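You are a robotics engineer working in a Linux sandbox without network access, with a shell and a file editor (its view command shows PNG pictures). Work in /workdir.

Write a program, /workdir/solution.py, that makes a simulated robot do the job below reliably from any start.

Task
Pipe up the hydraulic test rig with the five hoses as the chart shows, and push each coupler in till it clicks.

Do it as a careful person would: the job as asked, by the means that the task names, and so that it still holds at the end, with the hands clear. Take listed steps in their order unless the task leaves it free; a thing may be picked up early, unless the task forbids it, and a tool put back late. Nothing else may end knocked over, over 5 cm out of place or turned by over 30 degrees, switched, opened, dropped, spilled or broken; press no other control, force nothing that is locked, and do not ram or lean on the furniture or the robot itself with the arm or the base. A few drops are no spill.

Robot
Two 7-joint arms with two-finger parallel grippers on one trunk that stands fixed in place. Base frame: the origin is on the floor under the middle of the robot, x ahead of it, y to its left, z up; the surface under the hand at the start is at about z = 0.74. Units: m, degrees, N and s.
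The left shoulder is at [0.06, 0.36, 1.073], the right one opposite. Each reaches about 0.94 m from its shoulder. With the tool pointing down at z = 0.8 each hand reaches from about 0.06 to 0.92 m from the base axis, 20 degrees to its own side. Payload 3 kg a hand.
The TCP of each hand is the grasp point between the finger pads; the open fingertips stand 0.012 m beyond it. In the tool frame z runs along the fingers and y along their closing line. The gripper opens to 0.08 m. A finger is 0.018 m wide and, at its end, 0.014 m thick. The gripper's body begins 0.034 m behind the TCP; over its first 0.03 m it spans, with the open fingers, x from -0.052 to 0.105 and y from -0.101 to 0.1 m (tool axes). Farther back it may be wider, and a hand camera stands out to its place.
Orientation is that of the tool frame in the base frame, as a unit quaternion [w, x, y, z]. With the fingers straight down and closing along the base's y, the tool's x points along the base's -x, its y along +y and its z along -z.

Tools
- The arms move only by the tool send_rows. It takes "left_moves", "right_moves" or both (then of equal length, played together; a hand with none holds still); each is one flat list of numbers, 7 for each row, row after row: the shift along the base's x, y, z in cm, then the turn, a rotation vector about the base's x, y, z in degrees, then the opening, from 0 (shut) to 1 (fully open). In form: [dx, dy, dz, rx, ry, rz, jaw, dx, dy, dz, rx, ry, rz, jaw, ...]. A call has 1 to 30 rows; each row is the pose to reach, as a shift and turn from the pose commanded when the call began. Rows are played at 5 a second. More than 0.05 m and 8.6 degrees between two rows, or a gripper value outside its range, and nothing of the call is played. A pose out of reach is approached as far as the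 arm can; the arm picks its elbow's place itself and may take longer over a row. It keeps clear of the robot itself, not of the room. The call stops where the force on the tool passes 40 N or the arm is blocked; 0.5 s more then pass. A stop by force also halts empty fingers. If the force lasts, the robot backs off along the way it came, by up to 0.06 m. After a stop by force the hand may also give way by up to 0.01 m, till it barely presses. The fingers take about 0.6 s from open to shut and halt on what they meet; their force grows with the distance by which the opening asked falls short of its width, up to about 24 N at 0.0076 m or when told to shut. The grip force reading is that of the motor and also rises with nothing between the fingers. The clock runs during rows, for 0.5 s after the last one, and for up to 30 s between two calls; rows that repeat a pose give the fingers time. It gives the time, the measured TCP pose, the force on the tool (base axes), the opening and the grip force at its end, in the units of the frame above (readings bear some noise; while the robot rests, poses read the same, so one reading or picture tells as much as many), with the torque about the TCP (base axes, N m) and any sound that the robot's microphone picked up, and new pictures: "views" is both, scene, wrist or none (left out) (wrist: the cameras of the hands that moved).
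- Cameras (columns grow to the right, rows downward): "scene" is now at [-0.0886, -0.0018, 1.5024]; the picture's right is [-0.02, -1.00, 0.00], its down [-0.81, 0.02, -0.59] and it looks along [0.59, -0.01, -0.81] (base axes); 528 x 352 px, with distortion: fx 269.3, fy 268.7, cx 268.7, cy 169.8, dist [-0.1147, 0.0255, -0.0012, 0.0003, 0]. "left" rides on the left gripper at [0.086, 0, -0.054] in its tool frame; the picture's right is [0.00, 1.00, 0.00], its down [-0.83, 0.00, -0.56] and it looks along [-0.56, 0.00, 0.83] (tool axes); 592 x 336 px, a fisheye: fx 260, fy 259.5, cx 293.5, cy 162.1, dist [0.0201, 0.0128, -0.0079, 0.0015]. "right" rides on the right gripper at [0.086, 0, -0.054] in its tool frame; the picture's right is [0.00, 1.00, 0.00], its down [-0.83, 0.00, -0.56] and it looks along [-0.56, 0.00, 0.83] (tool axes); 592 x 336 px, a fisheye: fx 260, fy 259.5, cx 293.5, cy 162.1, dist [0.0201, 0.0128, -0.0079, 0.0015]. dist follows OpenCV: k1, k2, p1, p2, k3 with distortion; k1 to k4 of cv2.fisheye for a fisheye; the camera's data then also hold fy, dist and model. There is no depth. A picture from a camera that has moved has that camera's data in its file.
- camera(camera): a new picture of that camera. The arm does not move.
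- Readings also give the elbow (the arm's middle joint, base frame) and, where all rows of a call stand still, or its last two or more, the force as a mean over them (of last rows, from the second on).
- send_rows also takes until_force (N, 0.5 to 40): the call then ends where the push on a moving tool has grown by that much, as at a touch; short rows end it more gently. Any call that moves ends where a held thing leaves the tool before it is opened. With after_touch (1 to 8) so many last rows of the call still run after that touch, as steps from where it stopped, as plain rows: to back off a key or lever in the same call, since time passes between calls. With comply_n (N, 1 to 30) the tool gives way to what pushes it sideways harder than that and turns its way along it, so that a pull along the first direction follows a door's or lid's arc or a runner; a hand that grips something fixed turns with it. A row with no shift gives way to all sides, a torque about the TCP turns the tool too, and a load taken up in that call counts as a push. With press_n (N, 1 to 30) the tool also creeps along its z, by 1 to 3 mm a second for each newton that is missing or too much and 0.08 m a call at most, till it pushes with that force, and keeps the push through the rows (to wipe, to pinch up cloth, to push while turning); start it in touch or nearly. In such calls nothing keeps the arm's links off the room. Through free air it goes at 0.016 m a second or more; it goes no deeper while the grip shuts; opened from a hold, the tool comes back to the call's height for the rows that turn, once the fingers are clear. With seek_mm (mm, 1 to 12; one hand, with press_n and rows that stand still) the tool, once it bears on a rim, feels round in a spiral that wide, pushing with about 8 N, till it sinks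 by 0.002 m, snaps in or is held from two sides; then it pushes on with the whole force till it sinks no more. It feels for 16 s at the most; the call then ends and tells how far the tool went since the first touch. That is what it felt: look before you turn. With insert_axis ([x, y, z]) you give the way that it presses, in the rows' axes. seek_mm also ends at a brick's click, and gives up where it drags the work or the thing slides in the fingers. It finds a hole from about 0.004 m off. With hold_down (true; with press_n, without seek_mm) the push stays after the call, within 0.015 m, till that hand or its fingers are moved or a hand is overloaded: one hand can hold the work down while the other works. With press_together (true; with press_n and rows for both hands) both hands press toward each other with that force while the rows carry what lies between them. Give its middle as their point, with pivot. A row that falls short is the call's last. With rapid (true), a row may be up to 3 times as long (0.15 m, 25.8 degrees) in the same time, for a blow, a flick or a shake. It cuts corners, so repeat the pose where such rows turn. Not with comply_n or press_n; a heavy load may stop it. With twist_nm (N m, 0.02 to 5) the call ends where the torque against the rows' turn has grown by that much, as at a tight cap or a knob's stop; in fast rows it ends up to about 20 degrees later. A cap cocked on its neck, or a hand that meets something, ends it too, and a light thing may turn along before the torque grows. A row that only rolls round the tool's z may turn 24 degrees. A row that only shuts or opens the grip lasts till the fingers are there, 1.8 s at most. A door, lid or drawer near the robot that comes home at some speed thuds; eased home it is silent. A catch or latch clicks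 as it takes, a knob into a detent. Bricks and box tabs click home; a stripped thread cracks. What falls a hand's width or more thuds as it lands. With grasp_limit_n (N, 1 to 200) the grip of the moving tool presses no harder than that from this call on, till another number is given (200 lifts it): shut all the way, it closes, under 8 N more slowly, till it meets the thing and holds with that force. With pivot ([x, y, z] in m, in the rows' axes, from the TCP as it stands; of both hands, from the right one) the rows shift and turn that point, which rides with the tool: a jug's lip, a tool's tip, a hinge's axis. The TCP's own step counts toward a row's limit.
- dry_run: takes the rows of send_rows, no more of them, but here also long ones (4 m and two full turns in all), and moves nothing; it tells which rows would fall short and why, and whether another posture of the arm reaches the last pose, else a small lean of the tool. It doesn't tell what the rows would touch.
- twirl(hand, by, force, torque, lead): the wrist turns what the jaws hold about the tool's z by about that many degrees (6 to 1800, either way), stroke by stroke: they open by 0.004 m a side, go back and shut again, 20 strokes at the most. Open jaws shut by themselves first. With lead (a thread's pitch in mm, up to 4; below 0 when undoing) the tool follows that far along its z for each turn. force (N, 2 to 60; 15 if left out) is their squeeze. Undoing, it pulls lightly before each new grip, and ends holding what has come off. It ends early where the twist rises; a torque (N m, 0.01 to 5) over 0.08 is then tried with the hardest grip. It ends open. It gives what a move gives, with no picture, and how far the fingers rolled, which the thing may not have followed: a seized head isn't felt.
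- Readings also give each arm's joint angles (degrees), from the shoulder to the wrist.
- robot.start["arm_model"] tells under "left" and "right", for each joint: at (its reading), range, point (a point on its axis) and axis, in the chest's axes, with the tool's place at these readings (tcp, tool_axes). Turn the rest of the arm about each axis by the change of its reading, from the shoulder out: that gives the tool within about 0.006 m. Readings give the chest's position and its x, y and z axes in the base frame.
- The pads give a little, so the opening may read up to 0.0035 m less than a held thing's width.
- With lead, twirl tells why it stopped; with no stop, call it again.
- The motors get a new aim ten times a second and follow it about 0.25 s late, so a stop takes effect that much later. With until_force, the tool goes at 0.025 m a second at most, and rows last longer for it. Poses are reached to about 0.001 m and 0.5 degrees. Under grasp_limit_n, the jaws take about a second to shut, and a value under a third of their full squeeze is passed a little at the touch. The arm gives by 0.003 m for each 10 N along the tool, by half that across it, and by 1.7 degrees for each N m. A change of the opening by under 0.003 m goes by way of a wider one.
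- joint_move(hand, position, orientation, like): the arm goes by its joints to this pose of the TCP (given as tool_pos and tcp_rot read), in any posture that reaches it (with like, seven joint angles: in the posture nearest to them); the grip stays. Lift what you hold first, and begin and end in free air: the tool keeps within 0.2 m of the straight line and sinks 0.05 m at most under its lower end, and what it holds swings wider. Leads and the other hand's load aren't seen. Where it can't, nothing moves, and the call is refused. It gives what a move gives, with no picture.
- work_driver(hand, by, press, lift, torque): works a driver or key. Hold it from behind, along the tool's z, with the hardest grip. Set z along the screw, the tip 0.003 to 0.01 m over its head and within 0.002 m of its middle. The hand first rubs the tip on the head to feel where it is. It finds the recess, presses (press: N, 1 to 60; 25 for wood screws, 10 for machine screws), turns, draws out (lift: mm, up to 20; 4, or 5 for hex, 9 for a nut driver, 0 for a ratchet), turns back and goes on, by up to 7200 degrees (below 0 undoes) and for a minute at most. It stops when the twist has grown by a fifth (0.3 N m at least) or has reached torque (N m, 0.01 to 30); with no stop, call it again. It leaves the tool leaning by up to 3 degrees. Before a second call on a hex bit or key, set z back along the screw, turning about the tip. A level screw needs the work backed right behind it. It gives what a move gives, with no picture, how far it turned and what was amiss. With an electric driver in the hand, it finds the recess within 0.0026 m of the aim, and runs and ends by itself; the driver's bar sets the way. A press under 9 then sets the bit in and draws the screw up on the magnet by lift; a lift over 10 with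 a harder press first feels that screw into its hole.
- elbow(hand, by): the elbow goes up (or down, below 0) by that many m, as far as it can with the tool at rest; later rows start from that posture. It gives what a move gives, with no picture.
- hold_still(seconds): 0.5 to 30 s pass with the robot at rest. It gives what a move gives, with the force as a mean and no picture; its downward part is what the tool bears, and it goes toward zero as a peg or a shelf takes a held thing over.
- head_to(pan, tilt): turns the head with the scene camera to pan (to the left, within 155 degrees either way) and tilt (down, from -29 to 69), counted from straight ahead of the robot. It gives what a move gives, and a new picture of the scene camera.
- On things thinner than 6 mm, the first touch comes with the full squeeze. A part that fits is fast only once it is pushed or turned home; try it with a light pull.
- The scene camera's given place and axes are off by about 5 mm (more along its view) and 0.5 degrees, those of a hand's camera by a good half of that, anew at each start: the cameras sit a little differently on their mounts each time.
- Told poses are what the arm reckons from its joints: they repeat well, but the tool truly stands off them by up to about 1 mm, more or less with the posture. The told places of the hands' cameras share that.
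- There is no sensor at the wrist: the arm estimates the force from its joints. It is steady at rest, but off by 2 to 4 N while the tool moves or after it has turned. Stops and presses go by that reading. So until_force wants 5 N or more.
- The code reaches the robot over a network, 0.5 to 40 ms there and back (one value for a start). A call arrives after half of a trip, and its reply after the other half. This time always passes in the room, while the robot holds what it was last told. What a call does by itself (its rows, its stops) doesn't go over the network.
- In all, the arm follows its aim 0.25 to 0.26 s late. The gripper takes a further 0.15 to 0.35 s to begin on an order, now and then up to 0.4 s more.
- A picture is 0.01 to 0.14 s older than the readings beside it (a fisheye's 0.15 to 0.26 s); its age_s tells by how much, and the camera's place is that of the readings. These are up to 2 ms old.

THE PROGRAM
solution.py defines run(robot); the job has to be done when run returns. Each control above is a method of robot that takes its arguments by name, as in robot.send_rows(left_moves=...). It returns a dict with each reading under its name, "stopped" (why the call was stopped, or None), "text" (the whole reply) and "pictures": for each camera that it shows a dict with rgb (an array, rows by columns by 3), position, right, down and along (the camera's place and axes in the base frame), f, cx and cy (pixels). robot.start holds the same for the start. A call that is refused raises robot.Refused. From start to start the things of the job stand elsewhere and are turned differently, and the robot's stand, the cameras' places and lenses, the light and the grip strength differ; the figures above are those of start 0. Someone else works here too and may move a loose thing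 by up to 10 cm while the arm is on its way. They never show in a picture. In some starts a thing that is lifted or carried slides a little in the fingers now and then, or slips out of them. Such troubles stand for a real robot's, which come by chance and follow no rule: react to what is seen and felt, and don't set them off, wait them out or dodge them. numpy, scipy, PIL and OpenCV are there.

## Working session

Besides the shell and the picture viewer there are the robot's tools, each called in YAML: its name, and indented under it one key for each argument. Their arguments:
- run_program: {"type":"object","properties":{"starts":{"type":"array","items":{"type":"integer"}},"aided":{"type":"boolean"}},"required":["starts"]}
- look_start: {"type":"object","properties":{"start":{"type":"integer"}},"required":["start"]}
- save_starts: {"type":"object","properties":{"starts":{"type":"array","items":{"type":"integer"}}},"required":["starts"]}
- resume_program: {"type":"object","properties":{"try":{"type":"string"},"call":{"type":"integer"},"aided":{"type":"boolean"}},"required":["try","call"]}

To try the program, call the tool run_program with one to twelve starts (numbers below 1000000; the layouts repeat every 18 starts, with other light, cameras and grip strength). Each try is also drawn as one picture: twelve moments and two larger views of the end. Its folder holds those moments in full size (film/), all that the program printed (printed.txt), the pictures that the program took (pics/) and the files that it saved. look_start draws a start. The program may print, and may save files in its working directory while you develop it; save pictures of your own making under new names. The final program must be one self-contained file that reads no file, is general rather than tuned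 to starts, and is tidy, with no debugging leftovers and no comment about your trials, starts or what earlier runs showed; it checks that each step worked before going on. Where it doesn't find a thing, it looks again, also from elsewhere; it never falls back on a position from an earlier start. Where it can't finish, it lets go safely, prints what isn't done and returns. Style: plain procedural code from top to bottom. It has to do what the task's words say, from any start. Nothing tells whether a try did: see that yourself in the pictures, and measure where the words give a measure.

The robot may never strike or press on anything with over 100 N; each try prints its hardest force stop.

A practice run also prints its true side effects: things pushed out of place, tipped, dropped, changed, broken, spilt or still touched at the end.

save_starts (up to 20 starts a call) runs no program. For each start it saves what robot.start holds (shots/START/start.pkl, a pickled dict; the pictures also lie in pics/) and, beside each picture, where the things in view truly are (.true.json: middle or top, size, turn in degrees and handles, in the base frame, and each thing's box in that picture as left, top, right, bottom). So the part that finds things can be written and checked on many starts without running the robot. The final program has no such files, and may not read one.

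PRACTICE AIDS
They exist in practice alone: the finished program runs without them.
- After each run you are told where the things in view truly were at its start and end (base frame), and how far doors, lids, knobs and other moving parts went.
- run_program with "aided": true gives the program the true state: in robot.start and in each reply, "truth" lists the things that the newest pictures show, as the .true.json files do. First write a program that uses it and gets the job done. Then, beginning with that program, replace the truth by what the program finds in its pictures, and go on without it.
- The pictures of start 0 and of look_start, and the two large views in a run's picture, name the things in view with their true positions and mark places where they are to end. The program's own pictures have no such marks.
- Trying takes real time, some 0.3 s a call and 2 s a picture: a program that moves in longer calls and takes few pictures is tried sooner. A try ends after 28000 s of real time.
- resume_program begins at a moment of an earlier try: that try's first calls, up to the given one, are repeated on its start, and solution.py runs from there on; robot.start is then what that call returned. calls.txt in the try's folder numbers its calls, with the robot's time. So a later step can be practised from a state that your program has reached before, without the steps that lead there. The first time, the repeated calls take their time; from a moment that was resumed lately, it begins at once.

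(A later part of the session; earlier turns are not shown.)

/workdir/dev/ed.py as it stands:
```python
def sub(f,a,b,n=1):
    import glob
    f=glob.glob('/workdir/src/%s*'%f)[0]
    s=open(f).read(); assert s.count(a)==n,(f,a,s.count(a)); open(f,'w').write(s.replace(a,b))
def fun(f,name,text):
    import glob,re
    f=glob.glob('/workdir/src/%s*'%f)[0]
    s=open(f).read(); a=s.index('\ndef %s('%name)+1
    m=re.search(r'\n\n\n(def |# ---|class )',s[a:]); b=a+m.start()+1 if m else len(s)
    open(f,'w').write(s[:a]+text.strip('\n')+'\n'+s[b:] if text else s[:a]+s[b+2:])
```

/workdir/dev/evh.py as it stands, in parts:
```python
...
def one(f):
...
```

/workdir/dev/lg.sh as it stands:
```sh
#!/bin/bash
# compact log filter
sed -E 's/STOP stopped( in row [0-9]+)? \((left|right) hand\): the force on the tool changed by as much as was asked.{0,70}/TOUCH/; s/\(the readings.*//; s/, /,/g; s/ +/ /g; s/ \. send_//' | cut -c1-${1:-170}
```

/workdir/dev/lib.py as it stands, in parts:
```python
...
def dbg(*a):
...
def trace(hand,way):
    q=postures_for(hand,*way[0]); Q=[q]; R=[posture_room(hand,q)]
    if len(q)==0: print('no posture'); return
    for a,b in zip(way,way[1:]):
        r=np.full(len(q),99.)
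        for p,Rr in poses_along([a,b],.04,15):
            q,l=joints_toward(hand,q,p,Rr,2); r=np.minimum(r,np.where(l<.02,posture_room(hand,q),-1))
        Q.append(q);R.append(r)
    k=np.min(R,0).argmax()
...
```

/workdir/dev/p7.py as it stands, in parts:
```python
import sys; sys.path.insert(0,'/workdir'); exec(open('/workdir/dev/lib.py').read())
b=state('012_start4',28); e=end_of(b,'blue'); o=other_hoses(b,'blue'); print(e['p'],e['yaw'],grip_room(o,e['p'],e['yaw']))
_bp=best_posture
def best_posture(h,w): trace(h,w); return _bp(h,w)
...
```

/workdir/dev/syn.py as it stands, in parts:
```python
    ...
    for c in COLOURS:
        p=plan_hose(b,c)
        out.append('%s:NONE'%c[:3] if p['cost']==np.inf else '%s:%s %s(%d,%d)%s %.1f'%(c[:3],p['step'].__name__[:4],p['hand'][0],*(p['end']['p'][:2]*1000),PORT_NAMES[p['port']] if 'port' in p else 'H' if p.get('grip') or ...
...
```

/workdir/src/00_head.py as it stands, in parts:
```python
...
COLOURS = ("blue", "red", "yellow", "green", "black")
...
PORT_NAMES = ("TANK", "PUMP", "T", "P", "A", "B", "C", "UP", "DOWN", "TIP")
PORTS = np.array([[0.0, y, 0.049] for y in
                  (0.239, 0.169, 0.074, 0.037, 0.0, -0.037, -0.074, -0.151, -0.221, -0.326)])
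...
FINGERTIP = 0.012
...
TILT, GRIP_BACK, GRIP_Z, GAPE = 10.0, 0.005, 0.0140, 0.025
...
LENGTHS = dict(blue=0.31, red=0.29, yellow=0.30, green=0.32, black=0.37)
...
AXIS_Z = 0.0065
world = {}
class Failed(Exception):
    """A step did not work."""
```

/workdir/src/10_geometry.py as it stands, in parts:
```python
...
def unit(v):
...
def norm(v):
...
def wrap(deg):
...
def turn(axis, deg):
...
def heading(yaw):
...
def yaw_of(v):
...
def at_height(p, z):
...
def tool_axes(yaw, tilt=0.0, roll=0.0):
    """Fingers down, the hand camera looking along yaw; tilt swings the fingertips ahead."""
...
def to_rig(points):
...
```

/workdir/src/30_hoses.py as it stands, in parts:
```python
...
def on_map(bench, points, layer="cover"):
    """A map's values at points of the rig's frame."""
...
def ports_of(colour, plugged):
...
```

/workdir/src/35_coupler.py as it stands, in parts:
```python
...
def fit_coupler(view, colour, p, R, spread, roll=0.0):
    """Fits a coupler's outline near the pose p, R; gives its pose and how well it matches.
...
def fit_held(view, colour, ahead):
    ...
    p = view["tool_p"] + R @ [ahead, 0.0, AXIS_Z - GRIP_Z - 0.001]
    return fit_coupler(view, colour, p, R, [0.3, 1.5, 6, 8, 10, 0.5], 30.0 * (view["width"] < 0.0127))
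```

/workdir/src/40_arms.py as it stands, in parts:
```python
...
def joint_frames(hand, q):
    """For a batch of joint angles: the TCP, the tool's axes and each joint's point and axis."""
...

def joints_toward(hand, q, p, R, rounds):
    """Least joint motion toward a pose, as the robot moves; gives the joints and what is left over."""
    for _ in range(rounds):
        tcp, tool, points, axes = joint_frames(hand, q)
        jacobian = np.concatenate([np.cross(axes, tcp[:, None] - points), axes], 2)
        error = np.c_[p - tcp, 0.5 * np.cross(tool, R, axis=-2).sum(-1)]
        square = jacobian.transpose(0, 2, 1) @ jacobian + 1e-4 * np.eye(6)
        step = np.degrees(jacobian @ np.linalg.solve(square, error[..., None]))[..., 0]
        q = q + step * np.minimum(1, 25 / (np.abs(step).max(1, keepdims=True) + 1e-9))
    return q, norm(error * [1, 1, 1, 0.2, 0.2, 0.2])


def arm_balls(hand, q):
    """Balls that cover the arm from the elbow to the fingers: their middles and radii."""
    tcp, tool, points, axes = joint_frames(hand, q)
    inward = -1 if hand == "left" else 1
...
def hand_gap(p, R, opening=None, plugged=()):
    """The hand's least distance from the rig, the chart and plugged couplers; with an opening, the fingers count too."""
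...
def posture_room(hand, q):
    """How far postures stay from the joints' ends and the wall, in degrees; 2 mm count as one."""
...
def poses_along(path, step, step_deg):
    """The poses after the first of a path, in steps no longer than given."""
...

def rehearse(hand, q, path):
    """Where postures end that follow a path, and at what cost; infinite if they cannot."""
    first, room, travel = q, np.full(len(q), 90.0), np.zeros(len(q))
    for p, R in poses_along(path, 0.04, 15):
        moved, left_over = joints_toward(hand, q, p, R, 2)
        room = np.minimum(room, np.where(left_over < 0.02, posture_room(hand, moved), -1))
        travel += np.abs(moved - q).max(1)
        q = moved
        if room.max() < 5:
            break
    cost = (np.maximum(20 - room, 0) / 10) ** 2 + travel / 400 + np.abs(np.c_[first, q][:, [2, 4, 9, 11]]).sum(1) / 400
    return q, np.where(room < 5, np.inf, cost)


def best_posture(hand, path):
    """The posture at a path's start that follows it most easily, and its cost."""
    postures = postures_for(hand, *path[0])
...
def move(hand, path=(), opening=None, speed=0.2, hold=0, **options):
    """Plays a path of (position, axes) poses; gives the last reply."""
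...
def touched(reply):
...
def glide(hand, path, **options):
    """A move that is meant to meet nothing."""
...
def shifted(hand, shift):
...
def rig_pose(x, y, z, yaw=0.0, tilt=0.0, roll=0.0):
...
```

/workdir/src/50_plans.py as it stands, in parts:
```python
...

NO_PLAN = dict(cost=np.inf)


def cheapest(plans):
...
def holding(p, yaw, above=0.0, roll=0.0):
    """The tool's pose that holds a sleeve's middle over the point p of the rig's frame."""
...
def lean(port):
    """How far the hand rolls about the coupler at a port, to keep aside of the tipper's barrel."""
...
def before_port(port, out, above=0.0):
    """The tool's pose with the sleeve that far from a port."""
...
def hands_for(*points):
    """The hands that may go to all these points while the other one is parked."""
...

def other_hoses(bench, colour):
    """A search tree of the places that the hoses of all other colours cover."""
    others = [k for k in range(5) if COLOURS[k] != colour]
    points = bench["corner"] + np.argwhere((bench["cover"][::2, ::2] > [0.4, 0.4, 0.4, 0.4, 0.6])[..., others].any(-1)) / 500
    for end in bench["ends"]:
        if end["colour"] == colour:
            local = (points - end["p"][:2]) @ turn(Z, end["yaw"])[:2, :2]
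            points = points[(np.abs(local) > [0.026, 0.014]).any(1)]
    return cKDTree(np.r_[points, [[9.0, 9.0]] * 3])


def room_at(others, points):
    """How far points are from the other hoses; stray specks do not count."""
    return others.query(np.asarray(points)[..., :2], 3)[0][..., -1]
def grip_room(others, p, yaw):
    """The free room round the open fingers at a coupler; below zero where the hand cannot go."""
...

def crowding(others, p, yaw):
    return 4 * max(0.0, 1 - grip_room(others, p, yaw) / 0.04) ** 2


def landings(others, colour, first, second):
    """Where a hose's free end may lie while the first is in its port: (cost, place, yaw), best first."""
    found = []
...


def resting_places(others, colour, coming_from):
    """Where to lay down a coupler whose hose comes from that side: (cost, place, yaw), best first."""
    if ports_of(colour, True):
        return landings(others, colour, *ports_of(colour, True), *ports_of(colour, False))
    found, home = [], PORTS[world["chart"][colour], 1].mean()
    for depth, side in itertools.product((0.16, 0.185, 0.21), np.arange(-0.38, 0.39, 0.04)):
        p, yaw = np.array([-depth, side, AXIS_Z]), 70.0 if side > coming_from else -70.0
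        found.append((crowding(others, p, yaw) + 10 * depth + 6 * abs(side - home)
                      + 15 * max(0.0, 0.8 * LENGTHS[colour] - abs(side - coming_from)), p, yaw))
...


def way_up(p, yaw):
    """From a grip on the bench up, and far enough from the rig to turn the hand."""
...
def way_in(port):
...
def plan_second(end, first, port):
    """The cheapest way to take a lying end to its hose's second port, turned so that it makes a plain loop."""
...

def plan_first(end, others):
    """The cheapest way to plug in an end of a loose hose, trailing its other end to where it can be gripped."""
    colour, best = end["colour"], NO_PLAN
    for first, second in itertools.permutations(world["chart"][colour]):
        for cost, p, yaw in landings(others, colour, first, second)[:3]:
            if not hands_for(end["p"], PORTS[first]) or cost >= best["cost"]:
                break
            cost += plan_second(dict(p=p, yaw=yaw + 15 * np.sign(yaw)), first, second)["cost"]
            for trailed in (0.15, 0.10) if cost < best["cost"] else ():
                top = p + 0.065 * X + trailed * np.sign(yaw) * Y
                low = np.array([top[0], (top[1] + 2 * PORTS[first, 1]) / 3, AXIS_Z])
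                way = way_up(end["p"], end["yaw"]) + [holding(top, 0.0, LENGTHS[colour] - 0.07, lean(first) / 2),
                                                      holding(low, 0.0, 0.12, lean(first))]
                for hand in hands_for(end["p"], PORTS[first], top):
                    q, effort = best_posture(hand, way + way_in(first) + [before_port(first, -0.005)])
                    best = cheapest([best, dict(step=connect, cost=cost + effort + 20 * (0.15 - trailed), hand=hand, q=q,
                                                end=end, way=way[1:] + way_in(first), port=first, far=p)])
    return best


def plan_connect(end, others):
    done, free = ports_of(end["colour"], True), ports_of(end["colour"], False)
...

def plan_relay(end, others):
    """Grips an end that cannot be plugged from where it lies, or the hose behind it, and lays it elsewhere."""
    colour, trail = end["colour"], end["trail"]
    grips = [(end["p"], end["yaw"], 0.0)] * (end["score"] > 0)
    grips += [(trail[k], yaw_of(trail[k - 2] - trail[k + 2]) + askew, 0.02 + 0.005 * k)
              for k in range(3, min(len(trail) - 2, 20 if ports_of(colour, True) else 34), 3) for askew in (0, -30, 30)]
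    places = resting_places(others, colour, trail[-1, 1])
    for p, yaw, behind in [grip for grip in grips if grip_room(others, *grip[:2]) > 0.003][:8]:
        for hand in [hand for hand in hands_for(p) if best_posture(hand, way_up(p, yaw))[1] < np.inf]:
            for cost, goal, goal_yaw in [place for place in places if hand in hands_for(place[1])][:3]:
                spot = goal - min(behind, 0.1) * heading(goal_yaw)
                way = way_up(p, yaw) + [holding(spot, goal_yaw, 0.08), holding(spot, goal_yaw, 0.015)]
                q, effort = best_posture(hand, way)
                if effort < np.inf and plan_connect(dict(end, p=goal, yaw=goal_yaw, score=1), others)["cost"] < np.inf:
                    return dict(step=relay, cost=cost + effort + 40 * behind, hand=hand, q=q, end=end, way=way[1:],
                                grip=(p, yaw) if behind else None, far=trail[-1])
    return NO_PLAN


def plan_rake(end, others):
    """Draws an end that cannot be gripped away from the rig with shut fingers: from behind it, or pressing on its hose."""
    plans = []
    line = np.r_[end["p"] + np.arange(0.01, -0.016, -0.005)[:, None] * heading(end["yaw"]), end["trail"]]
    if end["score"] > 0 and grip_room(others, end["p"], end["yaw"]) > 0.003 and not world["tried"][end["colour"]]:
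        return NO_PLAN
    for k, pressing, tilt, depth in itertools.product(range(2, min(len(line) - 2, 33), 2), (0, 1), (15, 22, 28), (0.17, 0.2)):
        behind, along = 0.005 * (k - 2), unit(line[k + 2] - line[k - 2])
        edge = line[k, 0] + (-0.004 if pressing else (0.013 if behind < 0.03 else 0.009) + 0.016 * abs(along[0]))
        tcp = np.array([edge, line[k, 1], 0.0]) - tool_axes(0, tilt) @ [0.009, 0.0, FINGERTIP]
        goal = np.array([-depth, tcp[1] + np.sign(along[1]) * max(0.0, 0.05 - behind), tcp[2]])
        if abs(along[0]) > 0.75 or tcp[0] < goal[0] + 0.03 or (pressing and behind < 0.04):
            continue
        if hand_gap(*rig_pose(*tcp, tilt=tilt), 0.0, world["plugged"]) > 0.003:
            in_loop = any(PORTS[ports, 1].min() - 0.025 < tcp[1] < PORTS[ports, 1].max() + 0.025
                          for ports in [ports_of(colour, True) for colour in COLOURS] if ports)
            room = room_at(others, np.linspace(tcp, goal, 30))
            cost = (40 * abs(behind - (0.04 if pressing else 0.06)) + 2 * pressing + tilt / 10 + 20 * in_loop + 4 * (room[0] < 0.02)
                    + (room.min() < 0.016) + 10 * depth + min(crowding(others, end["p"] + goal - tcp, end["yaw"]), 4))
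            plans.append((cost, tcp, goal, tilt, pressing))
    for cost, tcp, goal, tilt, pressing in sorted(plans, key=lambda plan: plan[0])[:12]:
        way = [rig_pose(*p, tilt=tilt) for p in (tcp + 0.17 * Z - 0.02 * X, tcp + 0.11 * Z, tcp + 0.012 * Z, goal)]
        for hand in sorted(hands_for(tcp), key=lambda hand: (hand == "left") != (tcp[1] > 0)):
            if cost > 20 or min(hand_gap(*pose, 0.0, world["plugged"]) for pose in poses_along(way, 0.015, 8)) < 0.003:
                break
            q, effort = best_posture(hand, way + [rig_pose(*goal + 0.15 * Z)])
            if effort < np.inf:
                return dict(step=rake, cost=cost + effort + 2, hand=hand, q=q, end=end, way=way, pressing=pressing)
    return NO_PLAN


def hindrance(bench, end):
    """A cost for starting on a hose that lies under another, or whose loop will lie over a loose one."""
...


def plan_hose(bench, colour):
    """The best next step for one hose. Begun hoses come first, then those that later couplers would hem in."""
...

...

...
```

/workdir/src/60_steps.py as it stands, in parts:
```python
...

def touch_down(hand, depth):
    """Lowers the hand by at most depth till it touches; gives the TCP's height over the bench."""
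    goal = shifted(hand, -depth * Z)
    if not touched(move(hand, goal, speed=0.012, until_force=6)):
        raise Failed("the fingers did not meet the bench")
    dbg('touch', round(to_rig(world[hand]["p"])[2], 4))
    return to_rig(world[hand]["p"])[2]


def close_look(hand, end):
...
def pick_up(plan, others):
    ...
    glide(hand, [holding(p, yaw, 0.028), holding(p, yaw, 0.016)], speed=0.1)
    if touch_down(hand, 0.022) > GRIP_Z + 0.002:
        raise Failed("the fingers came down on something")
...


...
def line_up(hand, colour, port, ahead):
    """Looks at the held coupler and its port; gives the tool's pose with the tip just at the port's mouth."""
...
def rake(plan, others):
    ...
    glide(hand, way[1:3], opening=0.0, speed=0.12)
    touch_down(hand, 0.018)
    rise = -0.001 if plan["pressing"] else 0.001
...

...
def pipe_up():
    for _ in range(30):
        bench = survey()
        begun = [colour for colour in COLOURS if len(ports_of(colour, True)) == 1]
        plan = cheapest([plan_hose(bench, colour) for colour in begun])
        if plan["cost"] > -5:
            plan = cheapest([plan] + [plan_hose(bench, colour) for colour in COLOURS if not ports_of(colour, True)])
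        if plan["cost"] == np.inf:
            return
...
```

```bash
cd /workdir && python3 - <<'E'
exec(open('/workdir/dev/ed.py').read())
fun('40','joints_toward','''
def joints_toward(hand, q, p, R, rounds):
    """Least joint motion toward a pose, as the robot moves; gives the joints and what is left over."""
    for _ in range(rounds):
        tcp, tool, points, axes = joint_frames(hand, q)
        jacobian = np.concatenate([np.cross(axes, tcp[:, None] - points), axes], 2)
        error = np.c_[p - tcp, 0.5 * np.cross(tool, R, axis=-2).sum(-1)]
        square = jacobian.transpose(0, 2, 1) @ jacobian + 1e-4 * np.eye(6)
        step = np.degrees(jacobian @ np.linalg.solve(square, error[..., None]))[..., 0]
        q = q + step * np.minimum(1, 25 / (np.abs(step).max(1, keepdims=True) + 1e-9))
        left_over = norm(error * [1, 1, 1, 0.2, 0.2, 0.2])
        if left_over.max() < 0.02 / rounds:
            break
    return q, left_over
''')
fun('40','rehearse','''
def rehearse(hand, q, path):
    """Where postures end that follow a path, and at what cost; infinite if they cannot."""
    first, q, room, travel = q, q.copy(), np.full(len(q), 90.0), np.zeros(len(q))
    for p, R in poses_along(path, 0.04, 15):
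        going = room > 4
        if not going.any():
            break
        moved, left_over = joints_toward(hand, q[going], p, R, 4)
        room[going] = np.minimum(room[going], np.where(left_over < 0.015, posture_room(hand, moved), -1))
        stride = np.abs(moved - q[going]).max(1)
        travel[going] += stride + 10 * np.maximum(stride - 30, 0)
        q[going] = moved
    cost = (np.maximum(20 - room, 0) / 10) ** 2 + travel / 400 + np.abs(np.c_[first, q][:, [2, 4, 9, 11]]).sum(1) / 400
    return q, np.where(room > 4, cost, np.inf)
''')
fun('50','other_hoses','''
def other_hoses(bench, colour):
    """A search tree of the places that the other hoses cover, without the brass and shadows of this one's couplers."""
    found = [np.full((3, 2), 9.0)]
    for k, other in enumerate(COLOURS):
        points = bench["corner"] + np.argwhere(bench["cover"][::2, ::2, k] > (0.6 if other == "black" else 0.4)) / 500
        for end in ends_of(bench, colour):
            local = (points - end["p"][:2]) @ turn(Z, end["yaw"])[:2, :2]
            points = points[(np.abs(local) > [0.026, dict(yellow=0.008, black=0.014).get(other, 0.0)]).any(1)]
        if other != colour:
            found += [points] + [np.repeat(whole_line(end)[:, :2], 3, 0) for end in ends_of(bench, other)]
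    return cKDTree(np.concatenate(found))
''')
sub('50','''def other_hoses(''','''def ends_of(bench, colour):
    return [end for end in bench["ends"] if end["colour"] == colour]


def whole_line(end):
    """Points 5 mm apart from the front of an end's sleeve back along its hose."""
    return np.r_[end["p"] + np.arange(0.01, -0.016, -0.005)[:, None] * heading(end["yaw"]), end["trail"]]


def in_loops(points, colours):
    """Which points lie in or close by the loops that these hoses make once they are plugged in."""
    inside = np.zeros(len(points), bool)
    for sides in [PORTS[world["chart"][colour], 1] for colour in colours]:
        inside |= (points[:, 0] > -0.14) & (points[:, 1] > sides.min() - 0.027) & (points[:, 1] < sides.max() + 0.027)
    return inside


def begun():
    return [colour for colour in COLOURS if ports_of(colour, True)]


def other_hoses(''')
fun('50','crowding','''
def crowding(others, p, yaw):
    """From 0, where a coupler could be gripped with room to spare, to 1, where it could not."""
    return float(np.clip(1 - grip_room(others, p, yaw) / 0.035, 0, 1)) ** 2
''')
fun('50','landings','''
def landings(others, colour, first, second, creep):
    """Where a hose's free end may lie while the first is in its port: (cost, place, yaw), best first.

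    The bent hose works it farther from the rig by up to creep.
    """
    def place(depth):
        aside = np.sqrt((LENGTHS[colour] - 0.08) ** 2 - (depth - 0.07) ** 2) * np.sign(first - second)
        return np.array([-depth, PORTS[first, 1] + aside, AXIS_Z]), yaw_of([0.11 - depth, aside])

    depths = np.arange(0.16, 0.25, 0.02)
    crowds = np.array([crowding(others, *place(depth)) for depth in depths])
    found = [(12 * crowds[(depths >= depth) & (depths < depth + creep)].mean() + 15 * abs(depth - 0.165), *place(depth))
             for depth in depths[:4]]
    return sorted(found, key=lambda landing: landing[0])
''')
sub('50','*ports_of(colour, False))\n','*ports_of(colour, False), 0.03)\n')
sub('50','(crowding(others, p, yaw) + 10 * depth + 6 * abs(side - home)','(8 * crowding(others, p, yaw) + 10 * (depth - 0.16) + 6 * abs(side - home)')
fun('50','plan_first','''
def plan_first(end, others):
    """The cheapest way to plug in an end of a loose hose, trailing its other end to where it can be gripped."""
    colour, best = end["colour"], NO_PLAN
    high = LENGTHS[colour] - 0.07
    rise = way_up(end["p"], end["yaw"]) + [holding(np.array([-0.125, end["p"][1], AXIS_Z]), 0.0, high)] * end["under"]
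    for first, second in itertools.permutations(world["chart"][colour]):
        for cost, p, yaw in landings(others, colour, first, second, 0.07)[:3]:
            if not hands_for(end["p"], PORTS[first]) or cost + 1 >= best["cost"]:
                break
            cost += 2 * plan_second(dict(p=p, yaw=yaw + 15 * np.sign(yaw)), first, second)["cost"]
            for trailed in (0.15, 0.10):
                top = p + 0.065 * X + trailed * np.sign(yaw) * Y
                low = np.array([top[0], (top[1] + 2 * PORTS[first, 1]) / 3, AXIS_Z])
                way = rise + [holding(top, 0.0, high, lean(first) / 2), holding(low, 0.0, 0.12, lean(first))] + way_in(first)
                for hand in hands_for(end["p"], PORTS[first], top) if cost + 20 * (0.18 - trailed) < best["cost"] else ():
                    q, effort = best_posture(hand, way + [before_port(first, -0.005)])
                    best = cheapest([best, dict(step=connect, cost=cost + effort + 20 * (0.15 - trailed), hand=hand, q=q,
                                                end=end, way=way[1:], port=first, far=p)])
    return best
''')
fun('50','plan_relay','''
def plan_relay(end, others):
    """Grips an end that cannot be plugged from where it lies, or the hose behind it, and lays it elsewhere."""
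    colour, line = end["colour"], whole_line(end)
    grips = []
    for k in [2] * (end["score"] > 0) + list(range(9, min(len(line) - 2, 26 if ports_of(colour, True) else 40), 2)):
        for askew in (0, 180) if k == 2 else (0, 180, -30, 30, 150, -150):
            yaw = wrap(yaw_of(line[k - 2] - line[k + 2]) + askew)
            room = grip_room(others, line[k], yaw) if abs(yaw) < 145 else 0.0
            if room > 0.003:
                grips.append((0.15 * k + abs(yaw) / 200 + (askew % 180 > 0) + 0.01 / room, k, yaw, askew))
    places, usable = resting_places(others, colour, line[-1, 1]), {}
    for grip_cost, k, yaw, askew in sorted(grips)[:10]:
        for hand in [hand for hand in hands_for(line[k]) if best_posture(hand, way_up(line[k], yaw))[1] < np.inf]:
            for cost, goal, goal_yaw in [place for place in places if hand in hands_for(place[1])][:3]:
                spot = goal - min(0.005 * (k - 2), 0.1) * heading(goal_yaw)
                way = way_up(line[k], yaw) + [holding(spot, goal_yaw + askew, above) for above in (0.08, 0.015)]
                q, effort = best_posture(hand, way)
                if effort < np.inf and tuple(goal) not in usable:
                    usable[tuple(goal)] = plan_connect(dict(end, p=goal, yaw=goal_yaw, score=1, under=False), others)["cost"]
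                if effort < np.inf and usable[tuple(goal)] < np.inf and hand in hands_for(spot):
                    return dict(step=relay, cost=grip_cost + cost + effort + usable[tuple(goal)] / 2, hand=hand, q=q, end=end,
                                way=way[1:], grip=(line[k], yaw), far=line[-1])
    return NO_PLAN
''')
fun('50','plan_rake','''
def plan_rake(end, others):
    """Draws an end that lies close to the rig away from it with shut fingers: from behind, or pressing on its hose."""
    rakes, line = [], whole_line(end)
    for k, pressing in itertools.product(range(2, min(len(line) - 2, 33), 2), (False, True)):
        behind, along = 0.005 * (k - 2), unit(line[k + 2] - line[k - 2])
        if end["p"][0] < -0.145 or abs(along[0]) > 0.75 or (pressing and behind < 0.04) or in_loops(line[k:k + 1], begun())[0]:
            continue
        edge = at_height(line[k], 0.0) + X * (-0.004 if pressing else (0.013 if behind < 0.03 else 0.009) + 0.016 * abs(along[0]))
        starts = [(edge - tool_axes(0, tilt) @ [0.009, 0.0, FINGERTIP], tilt) for tilt in (15, 22, 28)]
        starts = [(tcp, tilt) for tcp, tilt in starts if hand_gap(*rig_pose(*tcp, tilt=tilt), 0.0, world["plugged"]) > 0.003]
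        for (tcp, tilt), depth in itertools.product(starts[:1], (0.12, 0.145, 0.17, 0.2)):
            aside = np.sign(along[1]) * max(0.0, 0.05 - behind) * (tcp[0] < -0.02)
            goal = np.array([-depth, tcp[1] + aside, tcp[2]])
            room = room_at(others, np.linspace(tcp, goal - 0.01 * X, 30))
            swept = np.maximum.accumulate(room < 0.014).mean() * (depth + tcp[0])
            lies = np.array([min(end["p"][0], 0.9 * max(0.0, behind - 0.03) - depth - 0.017), end["p"][1] + aside, AXIS_Z])
            crowd = crowding(others, lies, -np.sign(along[1]) * np.clip(140 - 1150 * behind, 35, 120))
            cost = 30 * abs(behind - 0.04) + 1.5 * pressing + tilt / 20 + 4 * (room[0] < 0.02) + 40 * swept + 6 * crowd
            if depth + tcp[0] > 0.03:
                rakes.append((cost + 20 * abs(depth - 0.16), tcp, goal, tilt, pressing))
    for cost, tcp, goal, tilt, pressing in sorted(rakes, key=lambda option: option[0])[:16]:
        way = [rig_pose(*p, tilt=tilt) for p in (tcp + 0.17 * Z - 0.02 * X, tcp + 0.11 * Z, tcp + 0.012 * Z, goal)]
        if min(hand_gap(*pose, 0.0, world["plugged"]) for pose in poses_along(way, 0.015, 8)) > 0.003:
            for hand in sorted(hands_for(tcp, goal), key=lambda hand: (hand == "left") != (tcp[1] > 0)):
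                q, effort = best_posture(hand, way + [rig_pose(*goal + 0.15 * Z, tilt=TILT)])
                if effort < np.inf:
                    return dict(step=rake, cost=cost + effort + 1, hand=hand, q=q, end=end, way=way, pressing=pressing)
    return NO_PLAN
''')
fun('50','hindrance','''
def lies_under(bench, end, colours):
    """Whether a hose of one of these colours crosses over this end's hose."""
    cover = on_map(bench, end["trail"][2:-4])
    over = cover[:, [COLOURS.index(colour) for colour in colours if colour != end["colour"]]]
    return bool(((cover[:, COLOURS.index(end["colour"])] < 0.25) & (over > 0.5).any(1)).any())


def hindrance(bench, colour):
    """A cost for starting on a hose that lies under a loose one, or whose loop will cover a loose one."""
    loose = [other for other in COLOURS if other != colour and other not in begun()]
    cost = 3.0 * any(lies_under(bench, end, loose) for end in ends_of(bench, colour))
    for lines in [[whole_line(end)[6:12] for end in ends_of(bench, other)] for other in loose]:
        now, then = [sum(in_loops(line, colours).any() for line in lines) for colours in (begun(), begun() + [colour])]
        cost += 2.0 * (then - now) + 10.0 * (then == len(lines) > now)
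    return cost
''')
fun('50','plan_hose','''
def plan_hose(bench, colour, planners):
    """The cheapest of these planners' steps for one hose; one that was tried in the same place costs more."""
    plans, others = [], other_hoses(bench, colour)
    for planner, end in itertools.product(planners, ends_of(bench, colour)):
        plan = planner(dict(end, under=lies_under(bench, end, COLOURS)), others)
        if plan["cost"] < np.inf:
            repeats = sum(step == plan["step"].__name__ and norm(p - end["p"]) < 0.03 for step, p in world["tried"][colour])
            extra = -10.0 if colour in begun() else 0.0 if planner is plan_rake else hindrance(bench, colour)
            plans.append(dict(plan, cost=plan["cost"] + extra + 4 * repeats ** 2 + DETOUR * (planner is not plan_connect)))
            dbg('  option', colour, plan['step'].__name__, plan['end']['p'][:2].round(3), plan['end']['yaw'], plan['hand'], plan.get('port'), 'cost %.1f' % plans[-1]['cost'])
    return cheapest(plans)


def plan_next(bench):
    """The best next step: a begun hose comes first, and plugging in before laying a hose ready."""
    best, loose = NO_PLAN, [colour for colour in COLOURS if colour not in begun()]
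    for colours, planners, good_enough in ((begun(), [plan_connect], -4), (begun(), [plan_relay, plan_rake], 2),
                                           (loose, [plan_connect], DETOUR + 3), (loose, [plan_relay, plan_rake], 0)):
        best = cheapest([best] + [plan_hose(bench, colour, planners) for colour in colours])
        if best["cost"] < good_enough:
            break
    return best
''')
sub('50','NO_PLAN = dict(cost=np.inf)\n','NO_PLAN = dict(cost=np.inf)\nDETOUR = 4.0\n')
fun('60','touch_down','''
def touch_down(hand, depth):
    """Lowers the hand till it touches, slowly where the bench should be, by depth below; gives the TCP's height."""
    way = [shifted(hand, -down * Z)[0] for down in np.arange(depth - 0.003, depth + 0.006, 0.0008)]
    if not move(hand, way, speed=0.012, until_force=6)["stopped"]:
        raise Failed("the fingers did not meet the bench")
    dbg('touch', round(to_rig(world[hand]["p"])[2], 4))
    return to_rig(world[hand]["p"])[2]
''')
sub('60','touch_down(hand, 0.022)','touch_down(hand, 0.016)')
sub('60','touch_down(hand, 0.018)','touch_down(hand, 0.012)')
fun('60','plug_in','''
def push(hand, goal, force):
    """Moves the TCP slowly toward goal till the force has grown by so much, and eases off; gives the reply."""
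    arm = world[hand]
    reply = move(hand, [(goal, arm["aim"][1])], speed=0.012, until_force=force)
    if not reply["stopped"]:
        move(hand, [(arm["p"], arm["aim"][1])])
    return reply


def plug_in(hand, colour, port, ahead):
    """Feels the held coupler into its port, pushes till it clicks, tries it with a light pull and lets go."""
    arm, inward = world[hand], heading(world["rig_yaw"])
    for lift in (-0.0004, -0.0016, 0.0008, -0.0028, 0.0020):
        mouth, tool = line_up(hand, colour, port, ahead)
        mouth = mouth + lift * np.cross(inward, tool[:, 1])
        glide(hand, [(mouth - 0.009 * inward, tool)], speed=0.1)
        offset = arm["aim"][0] - arm["p"]
        reply = push(hand, mouth + offset + 0.008 * inward, 6)
        if (arm["p"] - mouth) @ inward < 0.0018:
            reply = push(hand, mouth + offset + 0.008 * inward, 6)
        depth = (arm["p"] - mouth) @ inward
        dbg('depth', (1000 * (arm['p'] - mouth)).round(1), 'offset', (1000 * offset).round(1))
        if depth >= 0.0018:
            break
        ahead -= depth
    else:
        raise Failed(f"the {colour} coupler does not go into {PORT_NAMES[port]}")
    for force, least_depth in ((18, 0.0), (24, 0.007)):
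        if "snap" not in reply["text"] and (arm["p"] - mouth) @ inward > least_depth:
            reply = push(hand, arm["p"] + 0.014 * inward, force)
            dbg('pushed', (1000 * (arm['p'] - mouth)).round(1), 'snap' in reply["text"])
    home = arm["p"]
    if "snap" not in reply["text"]:
        raise Failed(f"the {colour} coupler does not click in {PORT_NAMES[port]}")
    held_fast = touched(push(hand, arm["aim"][0] - 0.007 * inward, 7))
    dbg('pull', held_fast, (1000 * (arm['p'] - home)).round(1))
    if not held_fast or (home - arm["p"]) @ inward > 0.0025:
        raise Failed(f"the {colour} coupler does not hold in {PORT_NAMES[port]}")
    world["plugged"].add(port)
    glide(hand, [(arm["p"], tool)], opening=0.022, hold=3)
    glide(hand, shifted(hand, -0.004 * inward - 0.03 * tool[:, 2]), speed=0.06)
    glide(hand, shifted(hand, -0.04 * inward + 0.11 * Z))
''')
sub('60','''        begun = [colour for colour in COLOURS if len(ports_of(colour, True)) == 1]
        plan = cheapest([plan_hose(bench, colour) for colour in begun])
        if plan["cost"] > -5:
            plan = cheapest([plan] + [plan_hose(bench, colour) for colour in COLOURS if not ports_of(colour, True)])
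''','''        plan = plan_next(bench)
''')
sub('60','range(30)','range(45)')
sub('35','[0.3, 1.5, 6, 8, 10, 0.5]','[0.3, 1.5, 6, 8, 24, 0.5]')
E
python3 dev/evh.py 12 | head -9; grep -h -A1 "pushed.*True" runs/012_start{1,4}/log.txt | grep send | dev/lg.sh 70 | head; grep -h "pull True" runs/012*/log.txt | cut -d[ -f3 | tr '\n' ' '
```

```text
52 median [ 0.    0.19 -0.49  2.1   0.15] mad [0.01 0.51 0.92 0.81 2.93] sd [0.01 0.51 0.99 3.43 8.65] t 0.33 min match [0.8  0.86 1.1  1.21 1.29]
012_start4/049_held_yellow 0.012 true [-0.5 -0.6  2.1] 91 err [ 0.   0.7 -4.1] pitch 14.8 m 1.21
012_start0/038_held_yellow 0.0123 true [-2.7 -0.4 -2.9] 88 err [-0.   0.2 -1.5] pitch -8.2 m 0.86
012_start11/038_held_yellow 0.0135 true [-2.  -0.   0.1] 92 err [-0.  -0.1 -3.6] pitch 12.2 m 1.38
012_start4/045_held_red 0.0118 true [-0.4  0.3 -3.2] 94 err [-0.  -0.8 -1.2] pitch -8.4 m 0.80
012_start11/041_held_yellow 0.0123 true [-2.6  0.   0.9] 99 err [ 0.  -0.1 -0.5] pitch -13.1 m 1.10
012_start0/069_held_red 0.012 true [ 3.6 -0.5 -1.5] 96 err [ 0.   0.6 -1.9] pitch -3.8 m 1.59
012_start11/068_held_red 0.0135 true [2.5 0.  1.2] 90 err [-0.  -0.  -1.8] pitch 2.0 m 1.55
012_start11/040_held_yellow 0.0123 true [-2.6 -0.3  0.4] 100 err [0.  0.1 0.8] pitch -6.7 m 1.32
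[53 c35] r [-15.8,-149.8,57.3] F [0.9,0.3,-1.4] w 0.0136 32.7 q 28 32 
[85 c57] r [-16.1,1.1,56.6] F [-1.7,0.4,-0.3] w 0.0136 32.8 q 50 42 -1
[128 c80] r [-15.3,-330.6,58.3] F [1.3,1.8,0.1] w 0.0118 33.0 q 46 38 
[161 c102] r [-14.6,-72.9,56.5] F [-2.1,2.3,-2.5] w 0.0136 33.0 q 42 3
[169 c108] r [-14.2,-72.8,55.8] F [-0.1,1.5,-2.9] w 0.0123 33.5 q 42 3
[211 c131] l [-14.3,239.9,57.8] F [-3.4,-0.1,-2.4] w 0.0136 33.2 q 5 2
[219 c137] l [-14.3,239.5,57.4] F [0.9,1.4,-2.4] w 0.0136 32.7 q 6 26 
[280 c174] l [-15.0,74.9,55.4] F [-0.1,-1.1,-5.4] w 0.0134 32.8 q 35 3
[352 c215] r [-14.8,-220.1,56.2] F [2.3,-0.7,-4.1] w 0.0139 33.0 q 38 
[360 c221] r [-15.0,-219.8,56.5] F [-1.0,-0.2,-2.5] w 0.0122 32.5 q 38
-0.2  0.  -0.2] -0.8  0.2  0.1] -0.1  0.  -0.1] -0.2 -0.1  0. ] -0.1  0.   0. ] -0.1  0.   0. ] -0.2 -0.1  0. ] -0.2  0.2 -0.1] -0.1  0.   0.1] -0.1  0.  -0.2] 0.  0.  0.2] -0.1 -0.1 -0.2] -0.1  0.  -0.1] -0.6  0.2 -0.3] -0.2  0.2 -0.2]  0.  -0.1  0. ] -0.1 -0.1  0. ] -0.2  0.  -0.1] -0.1 -0.1  0.1] -0.3  0.   0. ] 0. 0. 0.] -0.2  0.1  0.1] -0.6  0.   0. ] -0.2  0.2 -0.1] -0.2  0.  -0.1] -0.1 -0.1 -0.1] -0.8 -0.1 -0.1] -0.2 -0.2 -0.1] -0.1  0.   0. ] -0.2  0.  -0.1] -0.3  0.   0.1] 
```

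```bash
cd /workdir && python3 - <<'E'
exec(open('/workdir/dev/ed.py').read())
fun('35','fit_held','''
def fit_held(view, colour, ahead):
    """The pose of a coupler that is held that far ahead of the TCP; a narrow grip bears on its flats."""
    R, roll = view["tool_R"] @ tool_axes(0, TILT).T, 30.0 * (view["width"] < 0.0127)
    p = view["tool_p"] + R @ [ahead, 0.0, AXIS_Z - GRIP_Z - 0.001]
    fits = [fit_coupler(view, colour, p, R, [0.3, 1.5, 6, 8, 10, 0.5], roll)]
    rise = fits[0][1][:, 0] @ R[:, 2]
    if abs(rise) > 0.1:
        fits.append(fit_coupler(view, colour, p, R @ turn(Y, -20 * np.sign(rise)), [2, 1.5, 6, 8, 12, 0.5], roll))
    return fits[-1] if fits[-1][2] > fits[0][2] + 0.15 else fits[0]
''')
E
python3 dev/evh.py 12 | head -6; sed -i 's/p=plan_hose(b,c)/p=plan_hose(b,c,[plan_connect]); p=p if p["cost"]<7 else cheapest([p,plan_hose(b,c,[plan_relay,plan_rake])])/; s/p.get(.grip.) or p.get(.pressing.)/("grip" in p and norm(p["grip"][0]-p["end"]["p"])>.005) or p.get("pressing")/' dev/syn.py; (python3 dev/syn.py 0 1 2 3 4 5 6 7 8 > tmp/s1.txt &  python3 dev/syn.py 9 10 11 12 13 14 15 16 17 > tmp/s2.txt; wait); cat tmp/s1.txt tmp/s2.txt
```

```text
52 median [ 0.    0.17 -0.51  1.98  0.09] mad [0.01 0.47 0.97 0.81 2.73] sd [0.41 0.5  0.81 2.1  8.21] t 0.39 min match [0.68 0.86 1.28 1.3  1.31]
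012_start0/038_held_yellow 0.0123 true [-2.7 -0.4 -2.9] 88 err [-0.   0.2 -1.5] pitch -8.0 m 0.86
012_start4/045_held_red 0.0118 true [-0.4  0.3 -3.2] 94 err [ 0.  -0.5 -1.1] pitch -7.9 m 0.68
012_start0/014_held_yellow 0.0123 true [-13.   -0.9  -2.9] 108 err [ 1.   0.9 -1.2] pitch -20.4 m 1.98
012_start4/049_held_yellow 0.012 true [-0.5 -0.6  2.1] 91 err [0.  0.7 1. ] pitch 0.8 m 1.55
012_start0/080_held_green 0.0136 true [ 0.4 -1.1 -3. ] 115 err [ 1.2  1.2 -2. ] pitch -25.5 m 1.92
0 blu:conn l(-225,12)TANK 21.1 | red:rake l(-55,20) 7.3 | yel:conn r(-139,-152)UP 8.6 | gre:rake l(-15,394) 10.8 | bla:conn r(-186,-111)TIP 4.7 14s
1 blu:conn l(-224,-54)TANK 5.7 | red:rake l(57,385) 8.4 | yel:rake r(-61,-407) 9.1 | gre:rake l(-71,32) 6.6 | bla:rake r(-114,-47) 6.3 8s
2 blu:conn l(-237,-116)TANK 5.7 | red:rake l(-52,-24) 7.5 | yel:rake r(-138,-306) 6.2 | gre:rake l(-46,392) 6.2 | bla:conn r(-121,-53)C 5.1 6s
3 blu:rake l(-128,-84)H 11.5 | red:rake l(-70,287) 7.0 | yel:conn r(-194,-5)UP 6.6 | gre:rake l(-114,8) 11.0 | bla:conn r(-130,-152)C 5.7 5s
4 blu:conn l(-167,388)TANK 23.9 | red:rake r(-40,296) 8.8 | yel:rake r(-69,-46) 8.1 | gre:conn r(-150,-33)DOWN 4.0 | bla:conn r(-148,-101)TIP 16.9 7s
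5 blu:conn l(-208,21)TANK 6.3 | red:rake l(-100,344) 7.0 | yel:rake r(-56,-21) 6.7 | gre:rake l(-129,50) 6.6 | bla:rake r(-129,-474) 7.5 9s
6 blu:conn l(-256,35)TANK 4.7 | red:rake l(-66,96)H 10.0 | yel:conn r(-159,-319)UP 3.5 | gre:conn r(-143,4)DOWN 4.0 | bla:conn r(-168,-470)TIP 3.9 3s
7 blu:conn l(-175,84)TANK 18.4 | red:rake l(-70,290) 7.9 | yel:rake r(-39,-127) 7.2 | gre:conn r(-129,-83)DOWN 4.9 | bla:conn r(-92,-492)TIP 6.4 7s
8 blu:conn l(-195,58)TANK 20.1 | red:rake l(-62,29) 7.2 | yel:rake r(-83,-144) 6.8 | gre:rake l(-56,424) 8.6 | bla:conn r(-211,-6)TIP 4.0 9s
9 blu:conn l(-187,33)T 5.0 | red:rake l(-67,102)H 10.6 | yel:rake r(-75,-122) 7.9 | gre:conn r(-133,-88)DOWN 6.4 | bla:conn r(-81,-534)TIP 6.5 5s
10 blu:conn l(-170,391)T 6.5 | red:rake l(-38,-23) 8.7 | yel:rake r(22,-465) 8.7 | gre:rake l(-30,419) 7.5 | bla:conn r(-241,43)TIP 4.0 6s
11 blu:conn l(-113,428)T 4.9 | red:conn l(-226,-6)PUMP 4.8 | yel:rake r(-90,-109) 9.7 | gre:rake l(-117,322)H 7.8 | bla:rake r(-112,-347) 6.2 6s
12 blu:conn l(-199,76)TANK 18.8 | red:rake l(-104,22)H 8.2 | yel:conn r(3,-456)UP 6.3 | gre:rake l(-123,348) 10.2 | bla:rake r(-47,-16) 7.4 9s
13 blu:conn l(-197,324)T 6.7 | red:rake l(-77,311) 6.7 | yel:rake r(4,-434)H 9.2 | gre:conn r(-106,191)DOWN 4.6 | bla:conn r(-146,-84)C 4.9 4s
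14 blu:conn l(-142,89)T 8.2 | red:rake l(-50,64)H 11.1 | yel:rake r(-106,-61) 8.6 | gre:conn r(-216,191)DOWN 6.0 | bla:rake r(-65,-555) 8.1 9s
15 blu:conn l(-149,396)TANK 7.0 | red:conn l(-24,343)PUMP 6.5 | yel:conn r(-108,-103)UP 4.2 | gre:rake r(-41,189) 11.0 | bla:conn r(-175,-16)TIP 18.0 5s
16 blu:conn l(-241,-98)TANK 6.2 | red:rake l(-78,373) 8.4 | yel:rake r(-83,-56) 8.1 | gre:rake l(-101,6) 6.3 | bla:rake r(-109,-395) 11.4 9s
17 blu:conn l(-229,12)TANK 5.7 | red:rake l(-94,196) 10.1 | yel:rake r(-122,-303) 7.1 | gre:rake l(-51,8) 10.3 | bla:rake r(-49,-396) 6.5 9s
```

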